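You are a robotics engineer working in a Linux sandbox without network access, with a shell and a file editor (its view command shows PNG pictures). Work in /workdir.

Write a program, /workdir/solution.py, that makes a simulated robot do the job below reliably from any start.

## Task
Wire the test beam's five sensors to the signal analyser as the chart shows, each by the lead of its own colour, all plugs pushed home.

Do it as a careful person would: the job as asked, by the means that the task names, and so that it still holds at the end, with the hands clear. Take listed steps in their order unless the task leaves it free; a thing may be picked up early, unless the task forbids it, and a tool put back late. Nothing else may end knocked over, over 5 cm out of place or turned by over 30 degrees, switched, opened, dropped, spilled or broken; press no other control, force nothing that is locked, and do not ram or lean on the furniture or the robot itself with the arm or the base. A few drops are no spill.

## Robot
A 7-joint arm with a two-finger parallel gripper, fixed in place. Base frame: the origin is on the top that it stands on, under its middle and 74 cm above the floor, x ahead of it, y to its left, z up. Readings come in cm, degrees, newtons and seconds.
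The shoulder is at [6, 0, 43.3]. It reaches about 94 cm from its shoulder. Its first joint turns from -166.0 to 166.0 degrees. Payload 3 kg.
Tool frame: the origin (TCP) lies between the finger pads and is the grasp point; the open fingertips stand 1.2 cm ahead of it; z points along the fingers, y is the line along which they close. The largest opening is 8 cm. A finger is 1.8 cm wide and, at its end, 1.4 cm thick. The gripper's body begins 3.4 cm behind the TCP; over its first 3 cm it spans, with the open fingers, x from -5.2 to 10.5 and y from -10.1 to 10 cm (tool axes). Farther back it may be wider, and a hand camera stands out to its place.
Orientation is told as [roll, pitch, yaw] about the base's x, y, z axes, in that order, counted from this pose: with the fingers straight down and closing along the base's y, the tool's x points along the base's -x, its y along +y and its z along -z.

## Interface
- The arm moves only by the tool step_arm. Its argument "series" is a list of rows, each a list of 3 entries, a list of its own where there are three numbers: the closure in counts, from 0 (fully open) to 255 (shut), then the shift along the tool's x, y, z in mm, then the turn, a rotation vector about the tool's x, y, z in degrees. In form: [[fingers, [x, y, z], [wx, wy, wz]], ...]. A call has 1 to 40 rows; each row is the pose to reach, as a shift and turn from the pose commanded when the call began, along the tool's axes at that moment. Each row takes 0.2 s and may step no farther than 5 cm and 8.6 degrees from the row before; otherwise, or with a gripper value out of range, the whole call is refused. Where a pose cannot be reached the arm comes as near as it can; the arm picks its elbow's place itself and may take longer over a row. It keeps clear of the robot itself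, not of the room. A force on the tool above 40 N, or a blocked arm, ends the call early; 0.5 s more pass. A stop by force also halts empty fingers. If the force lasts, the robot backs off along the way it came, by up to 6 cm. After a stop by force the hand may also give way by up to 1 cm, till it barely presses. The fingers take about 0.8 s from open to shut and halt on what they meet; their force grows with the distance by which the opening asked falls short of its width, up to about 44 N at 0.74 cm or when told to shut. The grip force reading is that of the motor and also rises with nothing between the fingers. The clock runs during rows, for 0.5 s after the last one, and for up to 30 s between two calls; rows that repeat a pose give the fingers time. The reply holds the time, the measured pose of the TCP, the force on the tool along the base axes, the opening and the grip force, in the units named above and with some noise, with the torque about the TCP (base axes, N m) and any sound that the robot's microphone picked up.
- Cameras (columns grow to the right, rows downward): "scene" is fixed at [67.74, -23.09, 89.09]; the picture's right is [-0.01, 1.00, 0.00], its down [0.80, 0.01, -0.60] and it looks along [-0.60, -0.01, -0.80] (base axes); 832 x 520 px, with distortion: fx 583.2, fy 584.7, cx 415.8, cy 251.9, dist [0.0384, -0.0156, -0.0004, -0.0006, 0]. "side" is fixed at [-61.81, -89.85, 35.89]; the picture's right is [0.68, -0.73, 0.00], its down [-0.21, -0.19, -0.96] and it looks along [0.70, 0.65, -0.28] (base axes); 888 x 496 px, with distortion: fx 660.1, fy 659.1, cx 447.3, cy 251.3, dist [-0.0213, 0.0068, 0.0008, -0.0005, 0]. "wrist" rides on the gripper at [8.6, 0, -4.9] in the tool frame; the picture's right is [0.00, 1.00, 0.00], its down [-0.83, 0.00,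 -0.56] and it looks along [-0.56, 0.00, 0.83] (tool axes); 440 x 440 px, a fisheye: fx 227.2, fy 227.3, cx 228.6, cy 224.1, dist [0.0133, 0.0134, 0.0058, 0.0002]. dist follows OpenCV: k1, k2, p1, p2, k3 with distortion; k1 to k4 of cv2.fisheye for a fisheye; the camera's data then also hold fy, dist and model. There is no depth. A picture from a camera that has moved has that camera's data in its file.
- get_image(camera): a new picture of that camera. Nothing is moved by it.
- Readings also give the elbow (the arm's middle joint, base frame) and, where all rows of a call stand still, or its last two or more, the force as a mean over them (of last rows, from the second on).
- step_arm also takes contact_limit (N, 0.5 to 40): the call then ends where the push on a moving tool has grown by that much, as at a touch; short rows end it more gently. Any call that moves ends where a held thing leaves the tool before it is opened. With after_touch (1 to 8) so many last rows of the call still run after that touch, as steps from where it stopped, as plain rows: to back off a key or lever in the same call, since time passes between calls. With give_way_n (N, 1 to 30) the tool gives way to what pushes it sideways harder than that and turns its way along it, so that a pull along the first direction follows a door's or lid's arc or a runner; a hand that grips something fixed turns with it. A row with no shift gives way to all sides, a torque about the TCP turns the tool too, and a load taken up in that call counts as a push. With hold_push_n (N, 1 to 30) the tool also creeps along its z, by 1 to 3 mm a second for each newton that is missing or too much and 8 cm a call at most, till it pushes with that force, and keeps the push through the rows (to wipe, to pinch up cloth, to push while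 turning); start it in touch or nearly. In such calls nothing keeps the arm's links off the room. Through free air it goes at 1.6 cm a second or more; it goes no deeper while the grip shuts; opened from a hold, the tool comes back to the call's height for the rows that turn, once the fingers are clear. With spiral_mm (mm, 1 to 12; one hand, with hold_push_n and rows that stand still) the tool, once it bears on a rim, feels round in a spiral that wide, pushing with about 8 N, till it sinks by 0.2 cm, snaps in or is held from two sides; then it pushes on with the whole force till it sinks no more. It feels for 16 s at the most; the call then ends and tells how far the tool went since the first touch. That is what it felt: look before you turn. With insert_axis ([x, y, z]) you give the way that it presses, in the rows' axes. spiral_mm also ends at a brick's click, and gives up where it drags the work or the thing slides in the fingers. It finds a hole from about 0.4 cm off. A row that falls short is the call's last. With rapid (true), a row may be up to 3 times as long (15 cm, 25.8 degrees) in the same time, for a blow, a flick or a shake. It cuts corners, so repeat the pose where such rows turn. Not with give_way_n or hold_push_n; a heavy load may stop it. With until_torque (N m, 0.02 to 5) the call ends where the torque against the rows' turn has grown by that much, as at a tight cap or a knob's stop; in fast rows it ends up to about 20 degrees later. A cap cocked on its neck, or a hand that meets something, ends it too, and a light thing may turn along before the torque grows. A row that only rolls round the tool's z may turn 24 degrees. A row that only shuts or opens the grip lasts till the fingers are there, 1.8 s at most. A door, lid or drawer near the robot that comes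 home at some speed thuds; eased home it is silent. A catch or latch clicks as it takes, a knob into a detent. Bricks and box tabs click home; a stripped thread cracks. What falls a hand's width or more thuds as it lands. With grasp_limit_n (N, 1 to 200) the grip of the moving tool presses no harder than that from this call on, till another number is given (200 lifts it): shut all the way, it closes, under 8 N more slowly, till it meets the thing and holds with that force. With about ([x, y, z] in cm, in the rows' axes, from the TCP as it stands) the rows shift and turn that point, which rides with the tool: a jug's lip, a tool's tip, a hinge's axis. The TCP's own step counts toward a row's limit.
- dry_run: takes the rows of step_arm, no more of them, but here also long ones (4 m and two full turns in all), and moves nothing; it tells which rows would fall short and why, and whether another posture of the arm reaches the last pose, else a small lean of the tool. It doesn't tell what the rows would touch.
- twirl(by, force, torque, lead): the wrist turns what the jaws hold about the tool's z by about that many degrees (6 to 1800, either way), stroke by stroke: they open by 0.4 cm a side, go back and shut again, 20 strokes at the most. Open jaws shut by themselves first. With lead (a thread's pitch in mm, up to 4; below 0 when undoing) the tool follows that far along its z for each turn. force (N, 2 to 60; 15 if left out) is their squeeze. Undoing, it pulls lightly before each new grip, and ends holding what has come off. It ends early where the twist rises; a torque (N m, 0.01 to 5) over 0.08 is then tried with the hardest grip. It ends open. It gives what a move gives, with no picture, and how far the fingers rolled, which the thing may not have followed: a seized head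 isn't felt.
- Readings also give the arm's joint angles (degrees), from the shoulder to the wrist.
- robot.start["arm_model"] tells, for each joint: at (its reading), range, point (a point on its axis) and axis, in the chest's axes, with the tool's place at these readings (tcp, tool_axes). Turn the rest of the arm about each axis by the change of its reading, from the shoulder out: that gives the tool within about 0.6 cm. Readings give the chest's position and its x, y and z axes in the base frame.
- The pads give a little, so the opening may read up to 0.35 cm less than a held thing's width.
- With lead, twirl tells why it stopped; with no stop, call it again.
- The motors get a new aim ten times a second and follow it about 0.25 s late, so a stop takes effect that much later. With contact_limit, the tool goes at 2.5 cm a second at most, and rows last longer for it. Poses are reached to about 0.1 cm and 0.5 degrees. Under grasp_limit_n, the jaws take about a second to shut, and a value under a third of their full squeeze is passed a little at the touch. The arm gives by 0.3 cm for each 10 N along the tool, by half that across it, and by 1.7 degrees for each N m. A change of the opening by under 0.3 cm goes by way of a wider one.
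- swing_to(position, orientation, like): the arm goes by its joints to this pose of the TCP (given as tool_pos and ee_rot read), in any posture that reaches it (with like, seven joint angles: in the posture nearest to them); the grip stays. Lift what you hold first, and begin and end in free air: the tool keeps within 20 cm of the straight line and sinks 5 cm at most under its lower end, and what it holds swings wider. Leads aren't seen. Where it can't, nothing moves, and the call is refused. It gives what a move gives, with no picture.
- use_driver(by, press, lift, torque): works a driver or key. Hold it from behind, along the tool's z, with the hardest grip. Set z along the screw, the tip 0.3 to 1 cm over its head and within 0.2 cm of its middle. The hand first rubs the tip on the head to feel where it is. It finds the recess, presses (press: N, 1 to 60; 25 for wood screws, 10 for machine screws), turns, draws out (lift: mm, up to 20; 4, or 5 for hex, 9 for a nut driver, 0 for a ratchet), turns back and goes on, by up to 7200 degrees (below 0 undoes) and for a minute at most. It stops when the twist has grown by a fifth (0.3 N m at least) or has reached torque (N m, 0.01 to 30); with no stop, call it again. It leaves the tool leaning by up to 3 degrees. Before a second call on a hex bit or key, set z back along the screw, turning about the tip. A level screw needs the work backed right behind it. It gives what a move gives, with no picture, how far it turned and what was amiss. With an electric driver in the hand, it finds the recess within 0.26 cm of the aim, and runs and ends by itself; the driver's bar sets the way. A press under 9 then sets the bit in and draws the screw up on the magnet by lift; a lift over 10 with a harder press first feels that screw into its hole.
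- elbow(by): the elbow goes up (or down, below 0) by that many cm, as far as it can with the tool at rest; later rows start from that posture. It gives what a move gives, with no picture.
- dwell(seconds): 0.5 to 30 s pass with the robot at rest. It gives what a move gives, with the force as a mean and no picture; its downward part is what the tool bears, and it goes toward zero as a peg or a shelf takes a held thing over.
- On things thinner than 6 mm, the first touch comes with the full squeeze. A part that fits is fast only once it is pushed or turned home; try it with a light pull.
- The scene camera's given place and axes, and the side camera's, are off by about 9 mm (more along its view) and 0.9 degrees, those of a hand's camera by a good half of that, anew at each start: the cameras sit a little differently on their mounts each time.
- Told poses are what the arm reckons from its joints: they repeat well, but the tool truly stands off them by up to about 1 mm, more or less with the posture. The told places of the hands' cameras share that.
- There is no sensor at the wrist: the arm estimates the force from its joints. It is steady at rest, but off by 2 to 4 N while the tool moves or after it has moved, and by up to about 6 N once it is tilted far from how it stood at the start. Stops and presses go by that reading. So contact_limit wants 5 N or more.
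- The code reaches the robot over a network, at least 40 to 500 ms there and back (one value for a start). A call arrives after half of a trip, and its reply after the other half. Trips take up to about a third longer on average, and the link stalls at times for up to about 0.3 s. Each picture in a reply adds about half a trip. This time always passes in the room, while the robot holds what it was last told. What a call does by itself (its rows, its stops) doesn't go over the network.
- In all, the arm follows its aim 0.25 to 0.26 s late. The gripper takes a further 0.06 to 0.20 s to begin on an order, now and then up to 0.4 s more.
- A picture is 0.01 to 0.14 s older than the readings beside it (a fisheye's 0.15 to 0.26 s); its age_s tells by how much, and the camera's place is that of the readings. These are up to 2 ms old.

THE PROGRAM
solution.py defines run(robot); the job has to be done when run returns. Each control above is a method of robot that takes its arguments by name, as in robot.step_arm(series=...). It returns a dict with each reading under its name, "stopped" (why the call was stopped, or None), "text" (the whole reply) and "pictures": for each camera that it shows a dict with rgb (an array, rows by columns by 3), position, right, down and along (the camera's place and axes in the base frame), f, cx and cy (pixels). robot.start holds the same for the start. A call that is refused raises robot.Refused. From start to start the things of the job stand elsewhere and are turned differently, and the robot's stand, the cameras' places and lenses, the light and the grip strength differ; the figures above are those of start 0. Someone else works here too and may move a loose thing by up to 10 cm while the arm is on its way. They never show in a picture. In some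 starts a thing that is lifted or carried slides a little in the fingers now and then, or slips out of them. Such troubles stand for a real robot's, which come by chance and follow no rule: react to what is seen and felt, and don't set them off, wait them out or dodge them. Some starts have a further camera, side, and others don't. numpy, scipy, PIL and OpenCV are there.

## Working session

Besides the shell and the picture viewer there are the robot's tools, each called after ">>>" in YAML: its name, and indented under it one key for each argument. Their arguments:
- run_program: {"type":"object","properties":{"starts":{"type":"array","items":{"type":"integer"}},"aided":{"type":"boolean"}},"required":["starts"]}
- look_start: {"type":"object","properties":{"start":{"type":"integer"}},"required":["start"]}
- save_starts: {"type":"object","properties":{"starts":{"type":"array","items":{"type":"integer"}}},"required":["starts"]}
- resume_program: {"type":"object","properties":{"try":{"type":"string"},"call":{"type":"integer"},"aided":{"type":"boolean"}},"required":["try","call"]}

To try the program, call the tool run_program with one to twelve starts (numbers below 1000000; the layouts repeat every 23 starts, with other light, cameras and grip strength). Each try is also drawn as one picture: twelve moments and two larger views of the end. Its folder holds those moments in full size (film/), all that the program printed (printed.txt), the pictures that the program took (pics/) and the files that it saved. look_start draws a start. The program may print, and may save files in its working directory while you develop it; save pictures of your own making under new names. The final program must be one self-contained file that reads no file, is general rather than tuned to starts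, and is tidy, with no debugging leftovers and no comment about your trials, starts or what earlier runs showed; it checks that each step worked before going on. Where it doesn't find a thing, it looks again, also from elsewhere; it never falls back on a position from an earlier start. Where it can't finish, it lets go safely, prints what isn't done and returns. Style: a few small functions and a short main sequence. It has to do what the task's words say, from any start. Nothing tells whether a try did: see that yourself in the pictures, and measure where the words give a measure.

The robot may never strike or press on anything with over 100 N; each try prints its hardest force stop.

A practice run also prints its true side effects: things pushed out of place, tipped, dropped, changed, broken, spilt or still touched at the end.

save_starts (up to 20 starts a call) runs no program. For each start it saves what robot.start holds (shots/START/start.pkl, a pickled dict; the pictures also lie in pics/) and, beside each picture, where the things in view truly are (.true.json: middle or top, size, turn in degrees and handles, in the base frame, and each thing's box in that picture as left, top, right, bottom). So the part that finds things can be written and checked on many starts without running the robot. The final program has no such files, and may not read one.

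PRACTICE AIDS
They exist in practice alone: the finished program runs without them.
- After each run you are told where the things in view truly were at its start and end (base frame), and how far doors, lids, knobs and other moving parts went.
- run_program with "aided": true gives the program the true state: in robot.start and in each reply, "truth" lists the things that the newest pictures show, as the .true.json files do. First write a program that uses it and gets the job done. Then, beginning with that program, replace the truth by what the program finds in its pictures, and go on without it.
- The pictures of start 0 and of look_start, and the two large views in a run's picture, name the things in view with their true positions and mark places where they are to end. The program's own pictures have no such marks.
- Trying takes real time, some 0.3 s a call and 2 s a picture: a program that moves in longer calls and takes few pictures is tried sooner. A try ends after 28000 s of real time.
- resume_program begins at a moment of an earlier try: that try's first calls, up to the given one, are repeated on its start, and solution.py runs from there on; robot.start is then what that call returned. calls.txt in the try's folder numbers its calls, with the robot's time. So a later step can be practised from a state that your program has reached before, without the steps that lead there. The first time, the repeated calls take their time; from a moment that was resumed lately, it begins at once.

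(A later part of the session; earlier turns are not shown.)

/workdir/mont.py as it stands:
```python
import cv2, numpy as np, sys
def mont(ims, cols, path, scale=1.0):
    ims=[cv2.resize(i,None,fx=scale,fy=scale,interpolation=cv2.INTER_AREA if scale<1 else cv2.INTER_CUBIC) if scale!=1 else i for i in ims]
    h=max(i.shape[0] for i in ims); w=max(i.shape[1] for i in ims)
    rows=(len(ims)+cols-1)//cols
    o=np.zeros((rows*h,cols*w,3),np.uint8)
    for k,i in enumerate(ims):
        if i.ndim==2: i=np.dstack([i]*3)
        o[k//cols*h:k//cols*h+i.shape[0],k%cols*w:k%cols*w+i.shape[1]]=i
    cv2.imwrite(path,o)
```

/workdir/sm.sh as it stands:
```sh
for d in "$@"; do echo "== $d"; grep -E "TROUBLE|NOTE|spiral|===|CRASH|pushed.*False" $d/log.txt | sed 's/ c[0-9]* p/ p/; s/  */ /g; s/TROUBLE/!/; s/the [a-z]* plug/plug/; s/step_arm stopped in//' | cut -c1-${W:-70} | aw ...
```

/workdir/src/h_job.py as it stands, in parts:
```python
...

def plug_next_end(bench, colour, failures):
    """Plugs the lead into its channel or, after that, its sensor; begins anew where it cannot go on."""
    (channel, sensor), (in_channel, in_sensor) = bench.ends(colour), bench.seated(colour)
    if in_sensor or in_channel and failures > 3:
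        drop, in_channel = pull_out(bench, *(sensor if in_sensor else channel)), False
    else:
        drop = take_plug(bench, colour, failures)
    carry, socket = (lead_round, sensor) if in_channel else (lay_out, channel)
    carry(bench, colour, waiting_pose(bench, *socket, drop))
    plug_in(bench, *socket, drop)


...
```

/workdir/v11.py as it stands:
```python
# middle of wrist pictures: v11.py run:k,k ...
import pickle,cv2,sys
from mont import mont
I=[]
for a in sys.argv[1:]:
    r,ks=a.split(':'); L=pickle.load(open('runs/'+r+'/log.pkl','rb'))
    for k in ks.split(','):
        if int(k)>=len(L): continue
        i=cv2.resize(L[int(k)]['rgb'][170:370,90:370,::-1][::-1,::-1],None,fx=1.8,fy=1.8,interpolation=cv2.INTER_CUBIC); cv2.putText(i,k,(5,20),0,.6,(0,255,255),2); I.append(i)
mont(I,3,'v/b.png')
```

>>> run_program:
  starts: [49,61,47,57,50,52,54,56,59,60,62,68]
  aided: true

```text
start 49: the program ran to its end; ended at 812 s after 341 calls; force stops 1, the hardest at 40 N; side effects: none; picture: runs/026_start49/film.png
truly, at the start (base frame, cm): red lead middle [-7.1, -31.8, 0.3]; red plug middle [-8.8, -18.9, 0.7], turned 180.0 degrees; red plug middle [-4.8, -18.9, 0.7], turned 0.0 degrees; yellow lead middle [19.5, -64.4, 0.4]; yellow plug middle [6.5, -63.1, 0.7], turned 75.0 degrees; yellow plug middle [7.6, -59.2, 0.7], turned 75.0 degrees; green lead middle [0.0, -31.9, 0.3]; green plug middle [-2.0, -18.9, 0.7], turned 180.0 degrees; green plug middle [1.9, -18.9, 0.7], turned 0.0 degrees; blue lead middle [10.2, -61.1, 0.3]; blue plug middle [-1.0, -54.2, 0.7], turned -130.0 degrees; blue plug middle [1.5, -51.2, 0.7], turned 50.0 degrees; white lead middle [7.1, -31.8, 0.3]; white plug middle [4.8, -18.9, 0.7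], turned 180.0 degrees; white plug middle [8.8, -18.9, 0.7], turned 0.0 degrees; signal analyser middle [22.1, -24.8, 2.6], turned -92.0 degrees
truly, at the end (base frame, cm): red lead middle [21.6, -5.0, 7.1]; red plug middle [22.3, -18.8, 6.5], turned 160.0 degrees; red plug middle [22.5, 13.0, 6.9], turned 82.0 degrees; yellow lead middle [21.5, -9.2, 7.4]; yellow plug middle [22.2, -22.8, 6.5], turned 173.0 degrees; yellow plug middle [22.4, 8.2, 7.0], turned 74.0 degrees; green lead middle [24.3, -7.3, 6.1]; green plug middle [22.5, -14.8, 6.5], turned 163.0 degrees; green plug middle [22.5, 3.4, 6.9], turned 119.0 degrees; blue lead middle [22.6, -19.3, 8.5]; blue plug middle [21.6, -34.8, 6.5], turned 175.0 degrees; blue plug middle [22.4, -1.4, 7.0], turned 59.0 degrees; white lead middle [24.2, -19.9, 7.1]; white plug middle [22.0, -26.8, 6.6], turned 159.0 degrees; white plug middle [22.5, -6.2, 6.9], turned 58.0 degrees; signal analyser middle [22.1, -24.8, 2.6], turned -92.0 degrees
All five sensors are wired.

start 61: the program ran to its end; ended at 777 s after 314 calls; force stops 0; side effects: none; picture: runs/026_start61/film.png
truly, at the start (base frame, cm): red lead middle [-7.3, -31.4, 0.3]; red plug middle [-8.9, -18.5, 0.7], turned 179.0 degrees; red plug middle [-5.0, -18.6, 0.7], turned -1.0 degrees; yellow lead middle [9.3, -61.2, 0.4]; yellow plug middle [-3.6, -62.7, 0.7], turned -90.0 degrees; yellow plug middle [-3.6, -58.7, 0.7], turned -90.0 degrees; green lead middle [-0.1, -31.9, 0.3]; green plug middle [-2.0, -18.9, 0.7], turned 180.0 degrees; green plug middle [1.9, -18.9, 0.7], turned 0.0 degrees; blue lead middle [17.2, -57.9, 0.3]; blue plug middle [4.4, -55.5, 0.7], turned -110.0 degrees; blue plug middle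 [5.7, -51.9, 0.7], turned 70.0 degrees; white lead middle [7.1, -31.8, 0.3]; white plug middle [4.8, -18.9, 0.7], turned 180.0 degrees; white plug middle [8.8, -18.9, 0.7], turned 0.0 degrees
truly, at the end (base frame, cm): red lead middle [22.1, -5.4, 8.6]; red plug middle [23.6, -18.9, 6.5], turned 158.0 degrees; red plug middle [22.5, 13.0, 6.9], turned 135.0 degrees; yellow lead middle [22.5, -10.2, 9.3]; yellow plug middle [22.8, -22.9, 6.5], turned 144.0 degrees; yellow plug middle [22.5, 8.2, 6.9], turned 151.0 degrees; green lead middle [25.6, -8.1, 6.1]; green plug middle [24.3, -15.0, 6.6], turned 161.0 degrees; green plug middle [22.5, 3.4, 6.9], turned 113.0 degrees; blue lead middle [20.9, -19.4, 9.9]; blue plug middle [20.5, -34.7, 6.5], turned 161.0 degrees; blue plug middle [22.5, -1.4, 6.9], turned 62.0 degrees; white lead middle [23.2, -20.8, 8.6]; white plug middle [22.1, -26.8, 6.5], turned 158.0 degrees; white plug middle [22.5, -6.2, 6.9], turned 156.0 degrees; signal analyser middle [22.5, -24.9, 2.6], turned -101.0 degrees
truly, parts that move: desk lamp switch slides from 0 (shut) to 2 (open) mm: -0 at the start, -0 to -0 on the way, -0 at the end
All five sensors are wired.

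start 47: the program ran to its end; ended at 872 s after 352 calls; force stops 1, the hardest at 40 N; side effects: none; picture: runs/026_start47/film.png
truly, at the start (base frame, cm): red lead middle [-7.6, -29.7, 0.3]; red plug middle [-9.0, -16.7, 0.7], turned 177.0 degrees; red plug middle [-5.0, -16.9, 0.7], turned -2.0 degrees; yellow lead middle [9.3, -60.9, 0.3]; yellow plug middle [-3.6, -62.9, 0.7], turned -90.0 degrees; yellow plug middle [-3.6, -58.9, 0.7], turned 90.0 degrees; green lead middle [-0.1, -31.8, 0.3]; green plug middle [-2.0, -18.9, 0.7], turned 180.0 degrees; green plug middle [2.0, -18.9, 0.7], turned 0.0 degrees; blue lead middle [16.2, -49.4, 0.3]; blue plug middle [5.0, -55.9, 0.7], turned -69.0 degrees; blue plug middle [3.5, -52.3, 0.7], turned 111.0 degrees; white lead middle [7.2, -29.7, 0.3]; white plug middle [5.0, -16.8, 0.7], turned 180.0 degrees; white plug middle [9.0, -16.9, 0.7], turned 0.0 degrees
truly, at the end (base frame, cm): red lead middle [24.2, -5.2, 7.1]; red plug middle [23.5, -18.4, 6.5], turned 168.0 degrees; red plug middle [22.5, 12.9, 6.9], turned 152.0 degrees; yellow lead middle [23.3, -9.4, 7.5]; yellow plug middle [23.4, -22.4, 6.5], turned 168.0 degrees; yellow plug middle [22.5, 8.2, 6.9], turned 136.0 degrees; green lead middle [26.3, -8.1, 6.2]; green plug middle [23.5, -14.4, 6.5], turned 168.0 degrees; green plug middle [22.5, 3.4, 6.9], turned 136.0 degrees; blue lead middle [23.6, -19.8, 8.5]; blue plug middle [23.2, -34.4, 6.5], turned 160.0 degrees; blue plug middle [22.4, -1.4, 7.0], turned 78.0 degrees; white lead middle [25.4, -19.5, 7.1]; white plug middle [23.3, -26.4, 6.5], turned 156.0 degrees; white plug middle [22.5, -6.2, 7.0], turned 75.0 degrees; signal analyser middle [23.4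, -24.4, 2.6], turned -91.0 degrees
truly, parts that move: desk lamp switch slides from 0 (shut) to 2 (open) mm: -0 at the start, -0 to -0 on the way, -0 at the end
All five sensors are wired.

start 57: the program ran to its end; ended at 777 s after 327 calls; force stops 0; side effects: none; picture: runs/026_start57/film.png
truly, at the start (base frame, cm): red lead middle [-7.4, -35.2, 0.3]; red plug middle [-8.9, -22.3, 0.7], turned 178.0 degrees; red plug middle [-4.9, -22.4, 0.7], turned -2.0 degrees; yellow lead middle [9.3, -66.0, 0.3]; yellow plug middle [-3.6, -67.9, 0.7], turned -90.0 degrees; yellow plug middle [-3.6, -63.9, 0.7], turned 90.0 degrees; green lead middle [-0.1, -36.9, 0.3]; green plug middle [-2.0, -23.9, 0.7], turned 180.0 degrees; green plug middle [2.0, -23.9, 0.7], turned 0.0 degrees; blue lead middle [18.1, -59.6, 0.3]; blue plug middle [5.1, -60.4, 0.7], turned -95.0 degrees; blue plug middle [5.4, -56.5, 0.7], turned 85.0 degrees; white lead middle [7.1, -36.4, 0.3]; white plug middle [5.0, -23.4, 0.7], turned 180.0 degrees; white plug middle [8.9, -23.5, 0.7], turned 0.0 degrees; signal analyser middle [23.0, -31.0, 2.6], turned -90.0 degrees
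truly, at the end (base frame, cm): red lead middle [22.8, -10.6, 8.6]; red plug middle [23.0, -25.0, 6.5], turned 168.0 degrees; red plug middle [22.5, 8.0, 6.9], turned 136.0 degrees; yellow lead middle [22.5, -14.8, 8.3]; yellow plug middle [23.0, -29.0, 6.5], turned 173.0 degrees; yellow plug middle [22.5, 3.2, 6.9], turned 90.0 degrees; green lead middle [22.1, -12.4, 6.8]; green plug middle [23.0, -21.0, 6.5], turned 102.0 degrees; green plug middle [22.4, -1.6, 7.0], turned 36.0 degrees; blue lead middle [23.7, -25.2, 8.8]; blue plug middle [23.0, -41.0, 6.5], turned 163.0 degrees; blue plug middle [22.5, -6.4, 6.9], turned 55.0 degrees; white lead middle [24.8, -25.3, 7.2]; white plug middle [23.0, -33.0, 6.5], turned 171.0 degrees; white plug middle [22.5, -11.2, 6.9], turned 75.0 degrees; signal analyser middle [23.0, -31.0, 2.6], turned -90.0 degrees
truly, parts that move: desk lamp switch slides from 0 (shut) to 2 (open) mm: -0 at the start, -0 to -0 on the way, -0 at the end
All five sensors are wired.

start 50: the program ran to its end; ended at 878 s after 308 calls; force stops 0; side effects: none; picture: runs/026_start50/film.png
truly, at the start (base frame, cm): red lead middle [-7.1, -31.8, 0.3]; red plug middle [-8.8, -18.9, 0.7], turned 180.0 degrees; red plug middle [-4.8, -18.9, 0.7], turned 0.0 degrees; yellow lead middle [9.3, -61.4, 0.3]; yellow plug middle [-3.6, -62.9, 0.7], turned -90.0 degrees; yellow plug middle [-3.6, -58.9, 0.7], turned 90.0 degrees; green lead middle [0.0, -31.9, 0.3]; green plug middle [-2.0, -18.9, 0.7], turned 180.0 degrees; green plug middle [1.9, -18.9, 0.7], turned 0.0 degrees; blue lead middle [12.6, -54.3, 0.3]; blue plug middle [-0.4, -55.4, 0.7], turned -96.0 degrees; blue plug middle [0.0, -51.5, 0.7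], turned 85.0 degrees; white lead middle [7.1, -31.8, 0.3]; white plug middle [4.8, -18.9, 0.7], turned 180.0 degrees; white plug middle [8.8, -18.9, 0.7], turned 0.0 degrees; signal analyser middle [22.3, -26.1, 2.6], turned -93.0 degrees
truly, at the end (base frame, cm): red lead middle [21.2, -5.5, 7.4]; red plug middle [22.5, -20.1, 6.5], turned 154.0 degrees; red plug middle [21.6, 13.0, 7.0], turned 106.0 degrees; yellow lead middle [21.6, -9.8, 7.6]; yellow plug middle [22.4, -24.1, 6.5], turned 160.0 degrees; yellow plug middle [21.6, 8.3, 6.9], turned 105.0 degrees; green lead middle [24.1, -8.3, 6.2]; green plug middle [22.7, -16.1, 6.5], turned 159.0 degrees; green plug middle [21.6, 3.5, 7.0], turned 134.0 degrees; blue lead middle [22.6, -20.3, 9.0]; blue plug middle [21.8, -36.0, 6.5], turned -179.0 degrees; blue plug middle [21.7, -1.3, 6.9], turned 139.0 degrees; white lead middle [23.9, -20.2, 7.1]; white plug middle [22.2, -28.1, 6.5], turned 168.0 degrees; white plug middle [21.7, -6.1, 6.9], turned 62.0 degrees; signal analyser middle [22.3, -26.1, 2.6], turned -93.0 degrees
truly, parts that move: desk lamp switch slides from 0 (shut) to 2 (open) mm: -0 at the start, -0 to -0 on the way, -0 at the end
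All five sensors are wired.

start 52: the program ran to its end; ended at 835 s after 343 calls; force stops 1, the hardest at 40 N; side effects: none; picture: runs/026_start52/film.png
truly, at the start (base frame, cm): red lead middle [-7.1, -31.8, 0.3]; red plug middle [-8.8, -18.9, 0.7], turned 180.0 degrees; red plug middle [-4.8, -18.9, 0.7], turned 0.0 degrees; yellow lead middle [11.0, -62.8, 0.3]; yellow plug middle [-2.0, -63.2, 0.7], turned -96.0 degrees; yellow plug middle [-1.6, -59.3, 0.7], turned 84.0 degrees; green lead middle [0.0, -31.9, 0.3]; green plug middle [-2.0, -18.9, 0.7], turned 180.0 degrees; green plug middle [1.9, -18.9, 0.7], turned 0.0 degrees; blue lead middle [12.4, -55.4, 0.3]; blue plug middle [-0.6, -55.6, 0.7], turned -99.0 degrees; blue plug middle [0.0, -51.7, 0.7], turned 82.0 degrees; white lead middle [7.1, -31.8, 0.3]; white plug middle [4.8, -18.9, 0.7], turned 180.0 degrees; white plug middle [8.8, -18.9, 0.7], turned 0.0 degrees; signal analyser middle [23.0, -26.0, 2.6], turned -90.0 degrees
truly, at the end (base frame, cm): red lead middle [23.9, -5.7, 7.0]; red plug middle [23.0, -20.0, 6.5], turned 166.0 degrees; red plug middle [22.5, 12.9, 7.0], turned 165.0 degrees; yellow lead middle [22.2, -9.7, 7.5]; yellow plug middle [23.0, -24.0, 6.5], turned 159.0 degrees; yellow plug middle [22.4, 8.2, 7.0], turned 75.0 degrees; green lead middle [24.5, -8.2, 5.9]; green plug middle [23.0, -16.0, 6.5], turned 170.0 degrees; green plug middle [22.4, 3.4, 7.0], turned 157.0 degrees; blue lead middle [23.3, -20.3, 8.9]; blue plug middle [22.9, -36.0, 6.6], turned 168.0 degrees; blue plug middle [22.5, -1.4, 6.9], turned 141.0 degrees; white lead middle [24.5, -20.3, 7.2]; white plug middle [22.9, -28.0, 6.6], turned 167.0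 degrees; white plug middle [22.5, -6.2, 6.9], turned 75.0 degrees; signal analyser middle [23.0, -26.0, 2.6], turned -90.0 degrees
truly, parts that move: desk lamp switch slides from 0 (shut) to 2 (open) mm: -0 at the start, -0 to -0 on the way, -0 at the end
All five sensors are wired.

start 54: the program ran to its end; ended at 759 s after 325 calls; force stops 1, the hardest at 40 N; side effects: none; picture: runs/026_start54/film.png
truly, at the start (base frame, cm): red lead middle [-7.1, -31.8, 0.3]; red plug middle [-8.8, -18.9, 0.7], turned 180.0 degrees; red plug middle [-4.8, -18.9, 0.7], turned 0.0 degrees; yellow lead middle [9.3, -61.2, 0.3]; yellow plug middle [-3.6, -62.9, 0.7], turned -90.0 degrees; yellow plug middle [-3.6, -58.9, 0.7], turned 90.0 degrees; green lead middle [0.0, -31.9, 0.3]; green plug middle [-2.0, -18.9, 0.7], turned 180.0 degrees; green plug middle [1.9, -18.9, 0.7], turned 0.0 degrees; blue lead middle [10.1, -53.8, 0.3]; blue plug middle [-2.9, -55.3, 0.7], turned -93.0 degrees; blue plug middle [-2.6, -51.4, 0.7], turned 87.0 degrees; white lead middle [7.1, -31.8, 0.3]; white plug middle [4.8, -18.9, 0.7], turned 180.0 degrees; white plug middle [8.8, -18.9, 0.7], turned 0.0 degrees
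truly, at the end (base frame, cm): red lead middle [24.0, -5.4, 7.1]; red plug middle [23.3, -19.2, 6.5], turned 166.0 degrees; red plug middle [22.5, 12.9, 7.0], turned 143.0 degrees; yellow lead middle [22.2, -9.3, 7.5]; yellow plug middle [23.0, -23.2, 6.5], turned 160.0 degrees; yellow plug middle [22.5, 8.2, 6.9], turned 74.0 degrees; green lead middle [24.8, -7.6, 5.9]; green plug middle [23.5, -15.2, 6.5], turned 162.0 degrees; green plug middle [22.5, 3.4, 6.9], turned 136.0 degrees; blue lead middle [23.6, -20.0, 8.5]; blue plug middle [22.2, -35.2, 6.5], turned 171.0 degrees; blue plug middle [22.5, -1.4, 6.9], turned 162.0 degrees; white lead middle [24.7, -20.0, 7.1]; white plug middle [22.7, -27.2, 6.5], turned 165.0 degrees; white plug middle [22.5, -6.2, 6.9], turned 58.0 degrees; signal analyser middle [22.9, -25.2, 2.6], turned -94.0 degrees
truly, parts that move: desk lamp switch slides from 0 (shut) to 2 (open) mm: -0 at the start, -0 to -0 on the way, -0 at the end
All five sensors are wired.

start 56: the program ran to its end; ended at 695 s after 292 calls; force stops 0; side effects: none; picture: runs/026_start56/film.png
truly, at the start (base frame, cm): red lead middle [-7.1, -31.8, 0.3]; red plug middle [-8.8, -18.9, 0.7], turned 180.0 degrees; red plug middle [-4.8, -18.9, 0.7], turned 0.0 degrees; yellow lead middle [9.3, -60.9, 0.3]; yellow plug middle [-3.6, -62.9, 0.7], turned -90.0 degrees; yellow plug middle [-3.6, -58.9, 0.7], turned 90.0 degrees; green lead middle [0.0, -31.9, 0.3]; green plug middle [-2.0, -18.9, 0.7], turned 180.0 degrees; green plug middle [1.9, -18.9, 0.7], turned 0.0 degrees; blue lead middle [17.6, -49.0, 0.3]; blue plug middle [6.4, -55.6, 0.7], turned -68.0 degrees; blue plug middle [4.9, -52.0, 0.7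], turned 112.0 degrees; white lead middle [7.1, -31.8, 0.3]; white plug middle [4.8, -18.9, 0.7], turned 180.0 degrees; white plug middle [8.8, -18.9, 0.7], turned 0.0 degrees
truly, at the end (base frame, cm): red lead middle [21.6, -5.3, 7.4]; red plug middle [22.2, -19.7, 6.5], turned 167.0 degrees; red plug middle [22.5, 13.0, 6.9], turned 74.0 degrees; yellow lead middle [21.8, -9.6, 7.5]; yellow plug middle [22.1, -23.7, 6.5], turned 172.0 degrees; yellow plug middle [22.5, 8.2, 6.9], turned 91.0 degrees; green lead middle [24.2, -7.7, 6.1]; green plug middle [22.3, -15.7, 6.5], turned 161.0 degrees; green plug middle [22.5, 3.4, 6.9], turned 104.0 degrees; blue lead middle [22.7, -20.3, 8.7]; blue plug middle [21.7, -35.7, 6.5], turned 162.0 degrees; blue plug middle [22.5, -1.4, 6.9], turned 155.0 degrees; white lead middle [24.2, -20.2, 7.1]; white plug middle [21.9, -27.7, 6.5], turned 170.0 degrees; white plug middle [22.6, -6.2, 7.0], turned 58.0 degrees; signal analyser middle [22.0, -25.7, 2.6], turned -92.0 degrees
truly, parts that move: desk lamp switch slides from 0 (shut) to 2 (open) mm: -0 at the start, -0 to -0 on the way, -0 at the end
All five sensors are wired.

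start 59: the program ran to its end; ended at 715 s after 291 calls; force stops 0; side effects: none; picture: runs/026_start59/film.png
truly, at the start (base frame, cm): red lead middle [-7.1, -31.8, 0.3]; red plug middle [-8.8, -18.9, 0.7], turned 180.0 degrees; red plug middle [-4.8, -18.9, 0.7], turned 0.0 degrees; yellow lead middle [9.3, -60.9, 0.3]; yellow plug middle [-3.6, -62.9, 0.7], turned -90.0 degrees; yellow plug middle [-3.6, -58.9, 0.7], turned 90.0 degrees; green lead middle [0.0, -31.9, 0.3]; green plug middle [-1.9, -18.9, 0.7], turned 180.0 degrees; green plug middle [2.0, -18.9, 0.7], turned 0.0 degrees; blue lead middle [14.7, -50.3, 0.3]; blue plug middle [2.6, -55.2, 0.7], turned -77.0 degrees; blue plug middle [1.7, -51.3, 0.7], turned 103.0 degrees; white lead middle [7.1, -31.8, 0.3]; white plug middle [4.8, -18.9, 0.7], turned 180.0 degrees; white plug middle [8.8, -18.9, 0.7], turned 0.0 degrees
truly, at the end (base frame, cm): red lead middle [21.3, -4.9, 7.2]; red plug middle [22.0, -18.3, 6.5], turned 172.0 degrees; red plug middle [22.4, 13.0, 7.0], turned 131.0 degrees; yellow lead middle [21.2, -9.0, 7.5]; yellow plug middle [22.1, -22.3, 6.5], turned 163.0 degrees; yellow plug middle [22.4, 8.2, 7.0], turned 62.0 degrees; green lead middle [24.0, -7.2, 6.3]; green plug middle [21.9, -14.3, 6.6], turned 172.0 degrees; green plug middle [22.5, 3.4, 6.9], turned 156.0 degrees; blue lead middle [22.8, -19.7, 8.4]; blue plug middle [22.5, -34.3, 6.5], turned 168.0 degrees; blue plug middle [22.4, -1.4, 7.0], turned 61.0 degrees; white lead middle [24.4, -19.6, 7.0]; white plug middle [22.2, -26.3, 6.5], turned 168.0 degrees; white plug middle [22.4, -6.2, 6.9], turned 75.0 degrees; signal analyser middle [22.2, -24.3, 2.6], turned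 -88.0 degrees
truly, parts that move: desk lamp switch slides from 0 (shut) to 2 (open) mm: -0 at the start, -0 to -0 on the way, -0 at the end
All five sensors are wired.

start 60: the program ran to its end; ended at 769 s after 314 calls; force stops 0; side effects: none; picture: runs/026_start60/film.png
truly, at the start (base frame, cm): red lead middle [-7.1, -31.8, 0.3]; red plug middle [-8.8, -18.9, 0.7], turned 180.0 degrees; red plug middle [-4.8, -18.9, 0.7], turned 0.0 degrees; yellow lead middle [9.4, -61.4, 0.3]; yellow plug middle [-3.5, -63.2, 0.7], turned -91.0 degrees; yellow plug middle [-3.4, -59.2, 0.7], turned 89.0 degrees; green lead middle [0.0, -31.9, 0.3]; green plug middle [-2.0, -18.9, 0.7], turned 180.0 degrees; green plug middle [1.9, -18.9, 0.7], turned 0.0 degrees; blue lead middle [15.3, -48.3, 0.3]; blue plug middle [4.1, -55.0, 0.7], turned -68.0 degrees; blue plug middle [2.6, -51.3, 0.7], turned 112.0 degrees; white lead middle [7.1, -31.8, 0.3]; white plug middle [4.8, -18.9, 0.7], turned 180.0 degrees; white plug middle [8.8, -18.9, 0.7], turned 0.0 degrees
truly, at the end (base frame, cm): red lead middle [21.8, -5.5, 7.7]; red plug middle [23.0, -20.0, 6.5], turned 166.0 degrees; red plug middle [22.5, 13.0, 6.9], turned 136.0 degrees; yellow lead middle [22.2, -9.6, 7.3]; yellow plug middle [23.0, -24.0, 6.5], turned 166.0 degrees; yellow plug middle [22.4, 8.2, 7.0], turned 91.0 degrees; green lead middle [24.7, -8.1, 6.2]; green plug middle [23.0, -16.0, 6.5], turned 175.0 degrees; green plug middle [22.5, 3.4, 6.9], turned 48.0 degrees; blue lead middle [23.9, -20.4, 8.5]; blue plug middle [23.0, -36.0, 6.5], turned 164.0 degrees; blue plug middle [22.5, -1.4, 6.9], turned 147.0 degrees; white lead middle [24.4, -21.1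, 7.4]; white plug middle [23.0, -28.0, 6.5], turned 171.0 degrees; white plug middle [22.5, -6.2, 6.9], turned 164.0 degrees; signal analyser middle [23.0, -26.0, 2.6], turned -90.0 degrees
truly, parts that move: desk lamp switch slides from 0 (shut) to 2 (open) mm: -0 at the start, -0 to -0 on the way, -0 at the end
All five sensors are wired.

start 62: the program ran to its end; ended at 916 s after 372 calls; force stops 0; side effects: none; picture: runs/026_start62/film.png
truly, at the start (base frame, cm): red lead middle [-7.1, -31.8, 0.3]; red plug middle [-8.8, -18.9, 0.7], turned 180.0 degrees; red plug middle [-4.8, -18.9, 0.7], turned 0.0 degrees; yellow lead middle [19.3, -60.7, 0.3]; yellow plug middle [6.5, -63.3, 0.7], turned -88.0 degrees; yellow plug middle [6.3, -59.3, 0.7], turned 93.0 degrees; green lead middle [0.0, -31.9, 0.3]; green plug middle [-2.0, -18.9, 0.7], turned 180.0 degrees; green plug middle [1.9, -18.9, 0.7], turned 0.0 degrees; blue lead middle [9.7, -51.2, 0.3]; blue plug middle [-2.7, -55.2, 0.7], turned -81.0 degrees; blue plug middle [-3.3, -51.3, 0.7], turned 100.0 degrees; white lead middle [7.1, -31.8, 0.3]; white plug middle [4.8, -18.9, 0.7], turned 180.0 degrees; white plug middle [8.8, -18.9, 0.7], turned 0.0 degrees; channel chart middle [47.0, -11.7, 13.3], turned -96.0 degrees
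truly, at the end (base frame, cm): red lead middle [21.8, -5.4, 7.6]; red plug middle [23.0, -20.0, 6.5], turned 165.0 degrees; red plug middle [22.5, 13.0, 6.9], turned 135.0 degrees; yellow lead middle [22.2, -9.6, 7.3]; yellow plug middle [23.0, -24.0, 6.5], turned 163.0 degrees; yellow plug middle [22.4, 8.2, 7.0], turned 63.0 degrees; green lead middle [24.8, -7.9, 5.9]; green plug middle [23.0, -16.0, 6.5], turned 177.0 degrees; green plug middle [22.5, 3.4, 6.9], turned 91.0 degrees; blue lead middle [24.4, -20.3, 7.9]; blue plug middle [22.5, -1.4, 6.9], turned -82.0 degrees; blue plug middle [23.0, -36.0, 6.5], turned 160.0 degrees; white lead middle [24.7, -20.0, 7.1]; white plug middle [23.0, -28.0, 6.5], turned 167.0 degrees; white plug middle [22.5, -6.2, 6.9], turned 44.0 degrees; signal analyser middle [23.0, -26.0, 2.6], turned -90.0 degrees
truly, parts that move: desk lamp switch slides from 0 (shut) to 2 (open) mm: -0 at the start, -0 to -0 on the way, -0 at the end
All five sensors are wired.

start 68: the program ran to its end; ended at 793 s after 332 calls; force stops 0; side effects: none; picture: runs/026_start68/film.png
truly, at the start (base frame, cm): red lead middle [-7.1, -31.8, 0.3]; red plug middle [-8.8, -18.9, 0.7], turned 180.0 degrees; red plug middle [-4.8, -18.9, 0.7], turned 0.0 degrees; yellow lead middle [9.3, -60.9, 0.3]; yellow plug middle [-3.6, -62.9, 0.7], turned -90.0 degrees; yellow plug middle [-3.6, -58.9, 0.7], turned 90.0 degrees; green lead middle [0.0, -31.9, 0.3]; green plug middle [-2.0, -18.9, 0.7], turned 180.0 degrees; green plug middle [1.9, -18.9, 0.7], turned 0.0 degrees; blue lead middle [15.2, -50.6, 0.3]; blue plug middle [3.7, -56.6, 0.7], turned -71.0 degrees; blue plug middle [2.4, -52.9, 0.7],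 turned 109.0 degrees; white lead middle [7.1, -29.8, 0.3]; white plug middle [5.0, -16.9, 0.7], turned 179.0 degrees; white plug middle [8.9, -17.0, 0.7], turned 0.0 degrees
truly, at the end (base frame, cm): red lead middle [24.2, -5.2, 6.9]; red plug middle [23.2, -18.5, 6.5], turned 172.0 degrees; red plug middle [22.5, 12.9, 7.0], turned 151.0 degrees; yellow lead middle [22.3, -9.0, 7.3]; yellow plug middle [23.3, -22.5, 6.5], turned 172.0 degrees; yellow plug middle [22.5, 8.2, 6.9], turned 74.0 degrees; green lead middle [24.5, -6.7, 6.4]; green plug middle [23.1, -14.5, 6.5], turned 173.0 degrees; green plug middle [22.5, 3.4, 6.9], turned 111.0 degrees; blue lead middle [24.6, -19.7, 8.0]; blue plug middle [23.5, -34.5, 6.5], turned 167.0 degrees; blue plug middle [22.5, -1.4, 6.9], turned 139.0 degrees; white lead middle [25.3, -20.1, 7.2]; white plug middle [23.4, -26.5, 6.5], turned 176.0 degrees; white plug middle [22.5, -6.2, 6.9], turned 134.0 degrees; signal analyser middle [23.3, -24.5, 2.6], turned -89.0 degrees
truly, parts that move: desk lamp switch slides from 0 (shut) to 2 (open) mm: -0 at the start, -0 to -0 on the way, -0 at the end
All five sensors are wired.
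```

```bash
cd /workdir && for d in runs/026_*; do echo "== $d"; grep -E "TROUBLE|NOTE|spiral|CRASH|stuck|met |OUT|MOVED|short" $d/log.txt | sed 's/  */ /g; s/TROUBLE/!/; s/step_arm stopped in//; s/plug_next_end//' | cut -c1-130; done
```

```text
== runs/026_start47
[472 c193 p32] !  the white plug was hemmed in
[744 c301 p48] met [ 0.27 -0. -1.06] 
[757 c305 p48] NOTE  row 2: it sank and bears again, or is held from two sides; the commanded pose is now the measured one ['heard
[757 c305 p48] spiral [-0.02 -0.02 -0.84] True
[757 c305 p48] stuck (3.2, 0, 1, 20) True
[762 c308 p49] NOTE step_arm None ['heard: pop']
[770 c311 p49] stuck (0, 0, 1.2, 0) True
[774 c314 p50] NOTE step_arm None ['heard: pop']
[780 c316 p50] met [ 0.28 0.01 -1.09] 
[785 c318 p50] stuck (3.2, 0, 1, 20) True
[790 c321 p51] NOTE step_arm None ['heard: pop']
[798 c324 p51] stuck (-2, 0, 1, 0) True
[802 c327 p52] NOTE step_arm None ['heard: pop']
[821 c332 p52] NOTE  row 2: it sank and bears again, or is held from two sides; the commanded pose is now the measured one []
[821 c332 p52] spiral [ 0.9 0.09 -0.76] False
[821 c332 p52] stuck (2.2, 0, 1, 0) False
[848 c340 p53] NOTE  row 2: it sank and bears again, or is held from two sides; the commanded pose is now the measured one ['heard
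[848 c340 p53] spiral [-0.08 0.08 -0.91] True
== runs/026_start49
[405 c168 p29] stuck (0, 0, 1.2, 0) True
[409 c171 p30] NOTE step_arm None ['heard: pop']
[417 c174 p30] stuck (3.2, 0, 1, 20) True
[421 c177 p31] NOTE step_arm None ['heard: pop']
[429 c180 p31] stuck (-2, 0, 1, 0) True
[433 c183 p32] NOTE step_arm None ['heard: pop']
[439 c185 p32] met [-0.9 -0.01 -1.13] 
[452 c189 p32] NOTE  row 2: it sank and bears again, or is held from two sides; the commanded pose is now the measured one ['heard
[452 c189 p32] spiral [-0.28 -0.1 -0.89] True
[507 c215 p37] !  the white plug was hemmed in
[778 c323 p53] stuck (3.2, 0, 1, 20) False
== runs/026_start50
[698 c243 p40] !  the blue plug was hemmed in
== runs/026_start52
[468 c192 p32] !  the white plug was hemmed in
[519 c215 p35] !  the white plug was hemmed in
[752 c306 p50] !  the blue plug is not where it was
== runs/026_start54
[121 c55 p12] !  the green plug is not where it was
[612 c260 p43] !  the blue plug was hemmed in
== runs/026_start56
[661 c274 p45] stuck (3.2, 0, 1, 20) False
== runs/026_start57
[58 c31 p8] !  the green plug is not held well
[200 c88 p16] NOTE  row 2: it sank and bears again, or is held from two sides; the commanded pose is now the measured one ['heard:
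[200 c88 p16] spiral [-0.36 0.04 -1.04] True
[501 c213 p35] !  the white plug was hemmed in
== runs/026_start59
== runs/026_start60
[471 c193 p32] !  the white plug was hemmed in
== runs/026_start61
[475 c194 p34] !  the white plug was hemmed in
== runs/026_start62
[269 c108 p20] !  the red plug is not where it was
[510 c205 p35] !  the white plug was hemmed in
[704 c282 p46] !  the blue plug was hemmed in
[756 c305 p49] !  the blue plug was hemmed in
== runs/026_start68
[347 c142 p25] NOTE  row 2: it sank and bears again, or is held from two sides; the commanded pose is now the measured one ['heard
[347 c142 p25] spiral [-0.13 -0.03 -1.16] True
[458 c190 p32] !  the white plug was hemmed in
[504 c212 p35] !  the white plug was hemmed in
```

```bash
cd /workdir && for s in 47 49 52 54; do echo "== $s"; grep -iE "40 N|above 40|force of" runs/026_start$s/moves.txt | cut -c1-330; done; for s in 47 49; do echo "== $s"; grep -E "pushed|socket \[" runs/026_start$s/log.txt | sed 's/  */ /g' | cut -c1-90; done; python v11.py 026_start47:47,48,49,50,51,52 026_start49:28,29,30,31,52,53 026_start56:44,45
```

```text
== 47
208 step_arm {'contact_limit': 7} 504.9 [2.91, -19.24, 1.51] [0.1, 45.0, -116.2] [0.9, 0.5, 0.6] 2.11 [-124, 43, 12, 150, -8, 33, 14] stopped in row 18: the force on the tool passed its limit at 40 N (the readings are from after the stop); the commanded pose is now the measured one 
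== 49
212 step_arm {'contact_limit': 7} 500.9 [6.04, -26.34, 1.25] [0.0, 0.0, -5.3] [0.2, -0.7, -1.3] 0.45 [-124, 44, 14, 146, -130, 13, 23] stopped in row 19: the force on the tool passed its limit at 40 N (the readings are from after the stop); the commanded pose is now the measured one 
== 52
255 step_arm {'contact_limit': 7} 619.9 [3.32, -40.42, 1.5] [-0.1, 44.8, 57.6] [1.4, 0.7, 2.8] 2.07 [-114, 45, 20, 143, -148, 57, -12] stopped in row 18: the force on the tool passed its limit at 40 N (the readings are from after the stop); the commanded pose is now the measured one 
== 54
259 step_arm {'contact_limit': 12} 610.3 [5.34, -59.28, 1.23] [-0.1, 0.0, -97.5] [0.0, -0.1, -1.0] 0.0 [-110, 56, 17, 106, -37, 24, 31] stopped in row 13: the force on the tool passed its limit at 40 N (the readings are from after the stop); the commanded pose is now the measured one 
== 47
[87 c37 p9] socket [ 23.49 -14.44 5.28] [ 0.02 -0.01 0. ] 1.27
[96 c40 p9] pushed [ 0.11 -0.01 -1.07] [-1.6, -0.4, 0.5] True
[153 c65 p13] socket [22.47 3.43 5.69] [-0.03 -0.04 0. ] 1.27
[162 c68 p13] pushed [ 0.05 0.03 -1.13] [-2.2, 0.7, 2.0] True
[221 c90 p17] socket [ 23.43 -18.44 5.28] [-0.02 -0.04 0. ] 1.27
[230 c93 p17] pushed [ 0.14 0.02 -1.17] [-0.9, -0.4, 0.7] True
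[286 c118 p21] socket [22.46 13.03 5.69] [-0.02 -0.04 0. ] 1.27
[294 c121 p21] pushed [ 0.05 0. -1.16] [-1.9, 0.2, 2.5] True
[350 c142 p25] socket [ 23.37 -22.44 5.28] [ 0.01 -0.03 0. ] 1.29
[359 c145 p25] pushed [ 0.11 0.03 -1.32] [-0.4, 0.2, 1.4] True
[414 c169 p29] socket [22.47 8.23 5.69] [-0.01 -0.04 0. ] 1.25
[423 c172 p29] pushed [ 0.06 -0. -1.16] [-1.6, -0.1, 0.9] True
[534 c217 p36] socket [ 23.31 -26.44 5.28] [-0. -0.03 0. ] 1.27
[543 c220 p36] pushed [ 0.06 0.01 -1. ] [-1.2, -0.2, 2.4] True
[601 c245 p40] socket [22.49 -6.17 5.69] [-0.07 -0.07 0. ] 1.27
[618 c249 p40] pushed [ 0.01 0.03 -1.08] [-1.8, 0.0, 1.7] True
[672 c271 p44] socket [ 23.19 -34.44 5.28] [ 0.02 -0.03 0. ] 1.27
[681 c274 p44] pushed [ 0.08 0.01 -1.27] [-1.2, 0.1, 2.0] True
[737 c299 p48] socket [22.48 -1.37 5.69] [-0.04 -0.05 0. ] 1.27
[749 c303 p48] pushed [ 0.06 -0.08 0.1 ] [-0.9, -0.5, 3.5] False
[770 c311 p49] pushed [ 0. 0.01 -0.82] [-1.1, 0.2, 1.5] True
[785 c318 p50] pushed [-0.06 -0.01 -0.85] [-1.6, 0.8, 0.6] True
[798 c324 p51] pushed [ 0.03 0.02 -0.81] [-2.4, -0.3, 1.5] True
[812 c330 p52] pushed [ 0.13 -0.09 0.03] [-2.1, -1.9, 2.2] False
[834 c338 p53] pushed [ 0.03 -0.01 0.01] [-1.2, -0.7, 2.2] False
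== 49
[84 c37 p9] socket [ 22.55 -14.77 5.25] [0.02 0.02 0. ] 1.3
[93 c40 p9] pushed [ 0.08 -0.05 -1.21] [4.9, 0.3, -2.5] True
[140 c61 p13] socket [22.53 3.54 5.69] [ 0.02 -0.02 0. ] 1.28
[148 c64 p13] pushed [ 0.09 -0.03 -1.18] [1.9, -1.2, 0.0] True
[206 c86 p17] socket [ 22.38 -18.77 5.25] [0. 0.02 0. ] 1.3
[215 c89 p17] pushed [ 0.04 -0.08 -1.32] [1.6, 1.8, -0.9] True
[270 c114 p21] socket [22.51 13.14 5.69] [ 0.05 -0.04 0. ] 1.28
[278 c117 p21] pushed [ 0.02 -0.05 -1.04] [2.9, 3.0, -1.7] True
[333 c138 p25] socket [ 22.22 -22.76 5.25] [-0.01 0.04 0. ] 1.3
[342 c141 p25] pushed [ 0.08 -0.07 -1.46] [2.3, 1.1, -2.7] True
[396 c165 p29] socket [22.52 8.34 5.69] [ 0.04 -0.04 0. ] 1.3
[405 c168 p29] pushed [-0.06 -0.04 -0.83] [1.8, 0.9, -1.8] True
[417 c174 p30] pushed [ 0.02 -0.04 -0.82] [2.1, 0.6, -1.6] True
[429 c180 p31] pushed [-0.01 -0.03 -0.84] [1.7, 1.9, -1.7] True
[444 c187 p32] pushed [0.1 0.02 0.07] [3.7, 1.3, -1.1] False
[569 c239 p41] socket [ 22.06 -26.76 5.25] [0. 0.03 0. ] 1.3
[578 c242 p41] pushed [ 0.1 -0.1 -1.35] [3.4, 1.4, -5.9] True
[635 c267 p45] socket [22.55 -6.06 5.69] None 1.3
[652 c271 p45] pushed [-0.03 -0.05 -0.99] [1.7, -2.2, -1.3] True
[707 c293 p49] socket [ 21.73 -34.75 5.25] [-0.01 0.04 0. ] 1.3
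[716 c296 p49] pushed [-0.03 -0.07 -1.23] [2.1, 0.4, -0.7] True
[769 c320 p53] socket [22.54 -1.26 5.69] None 1.28
[778 c323 p53] pushed [ 0.02 -0.06 -0.75] [2.7, 0.2, -0.9] False
[790 c329 p54] pushed [ 0.06 -0.1 -1.04] [2.1, 1.0, -1.2] True
```

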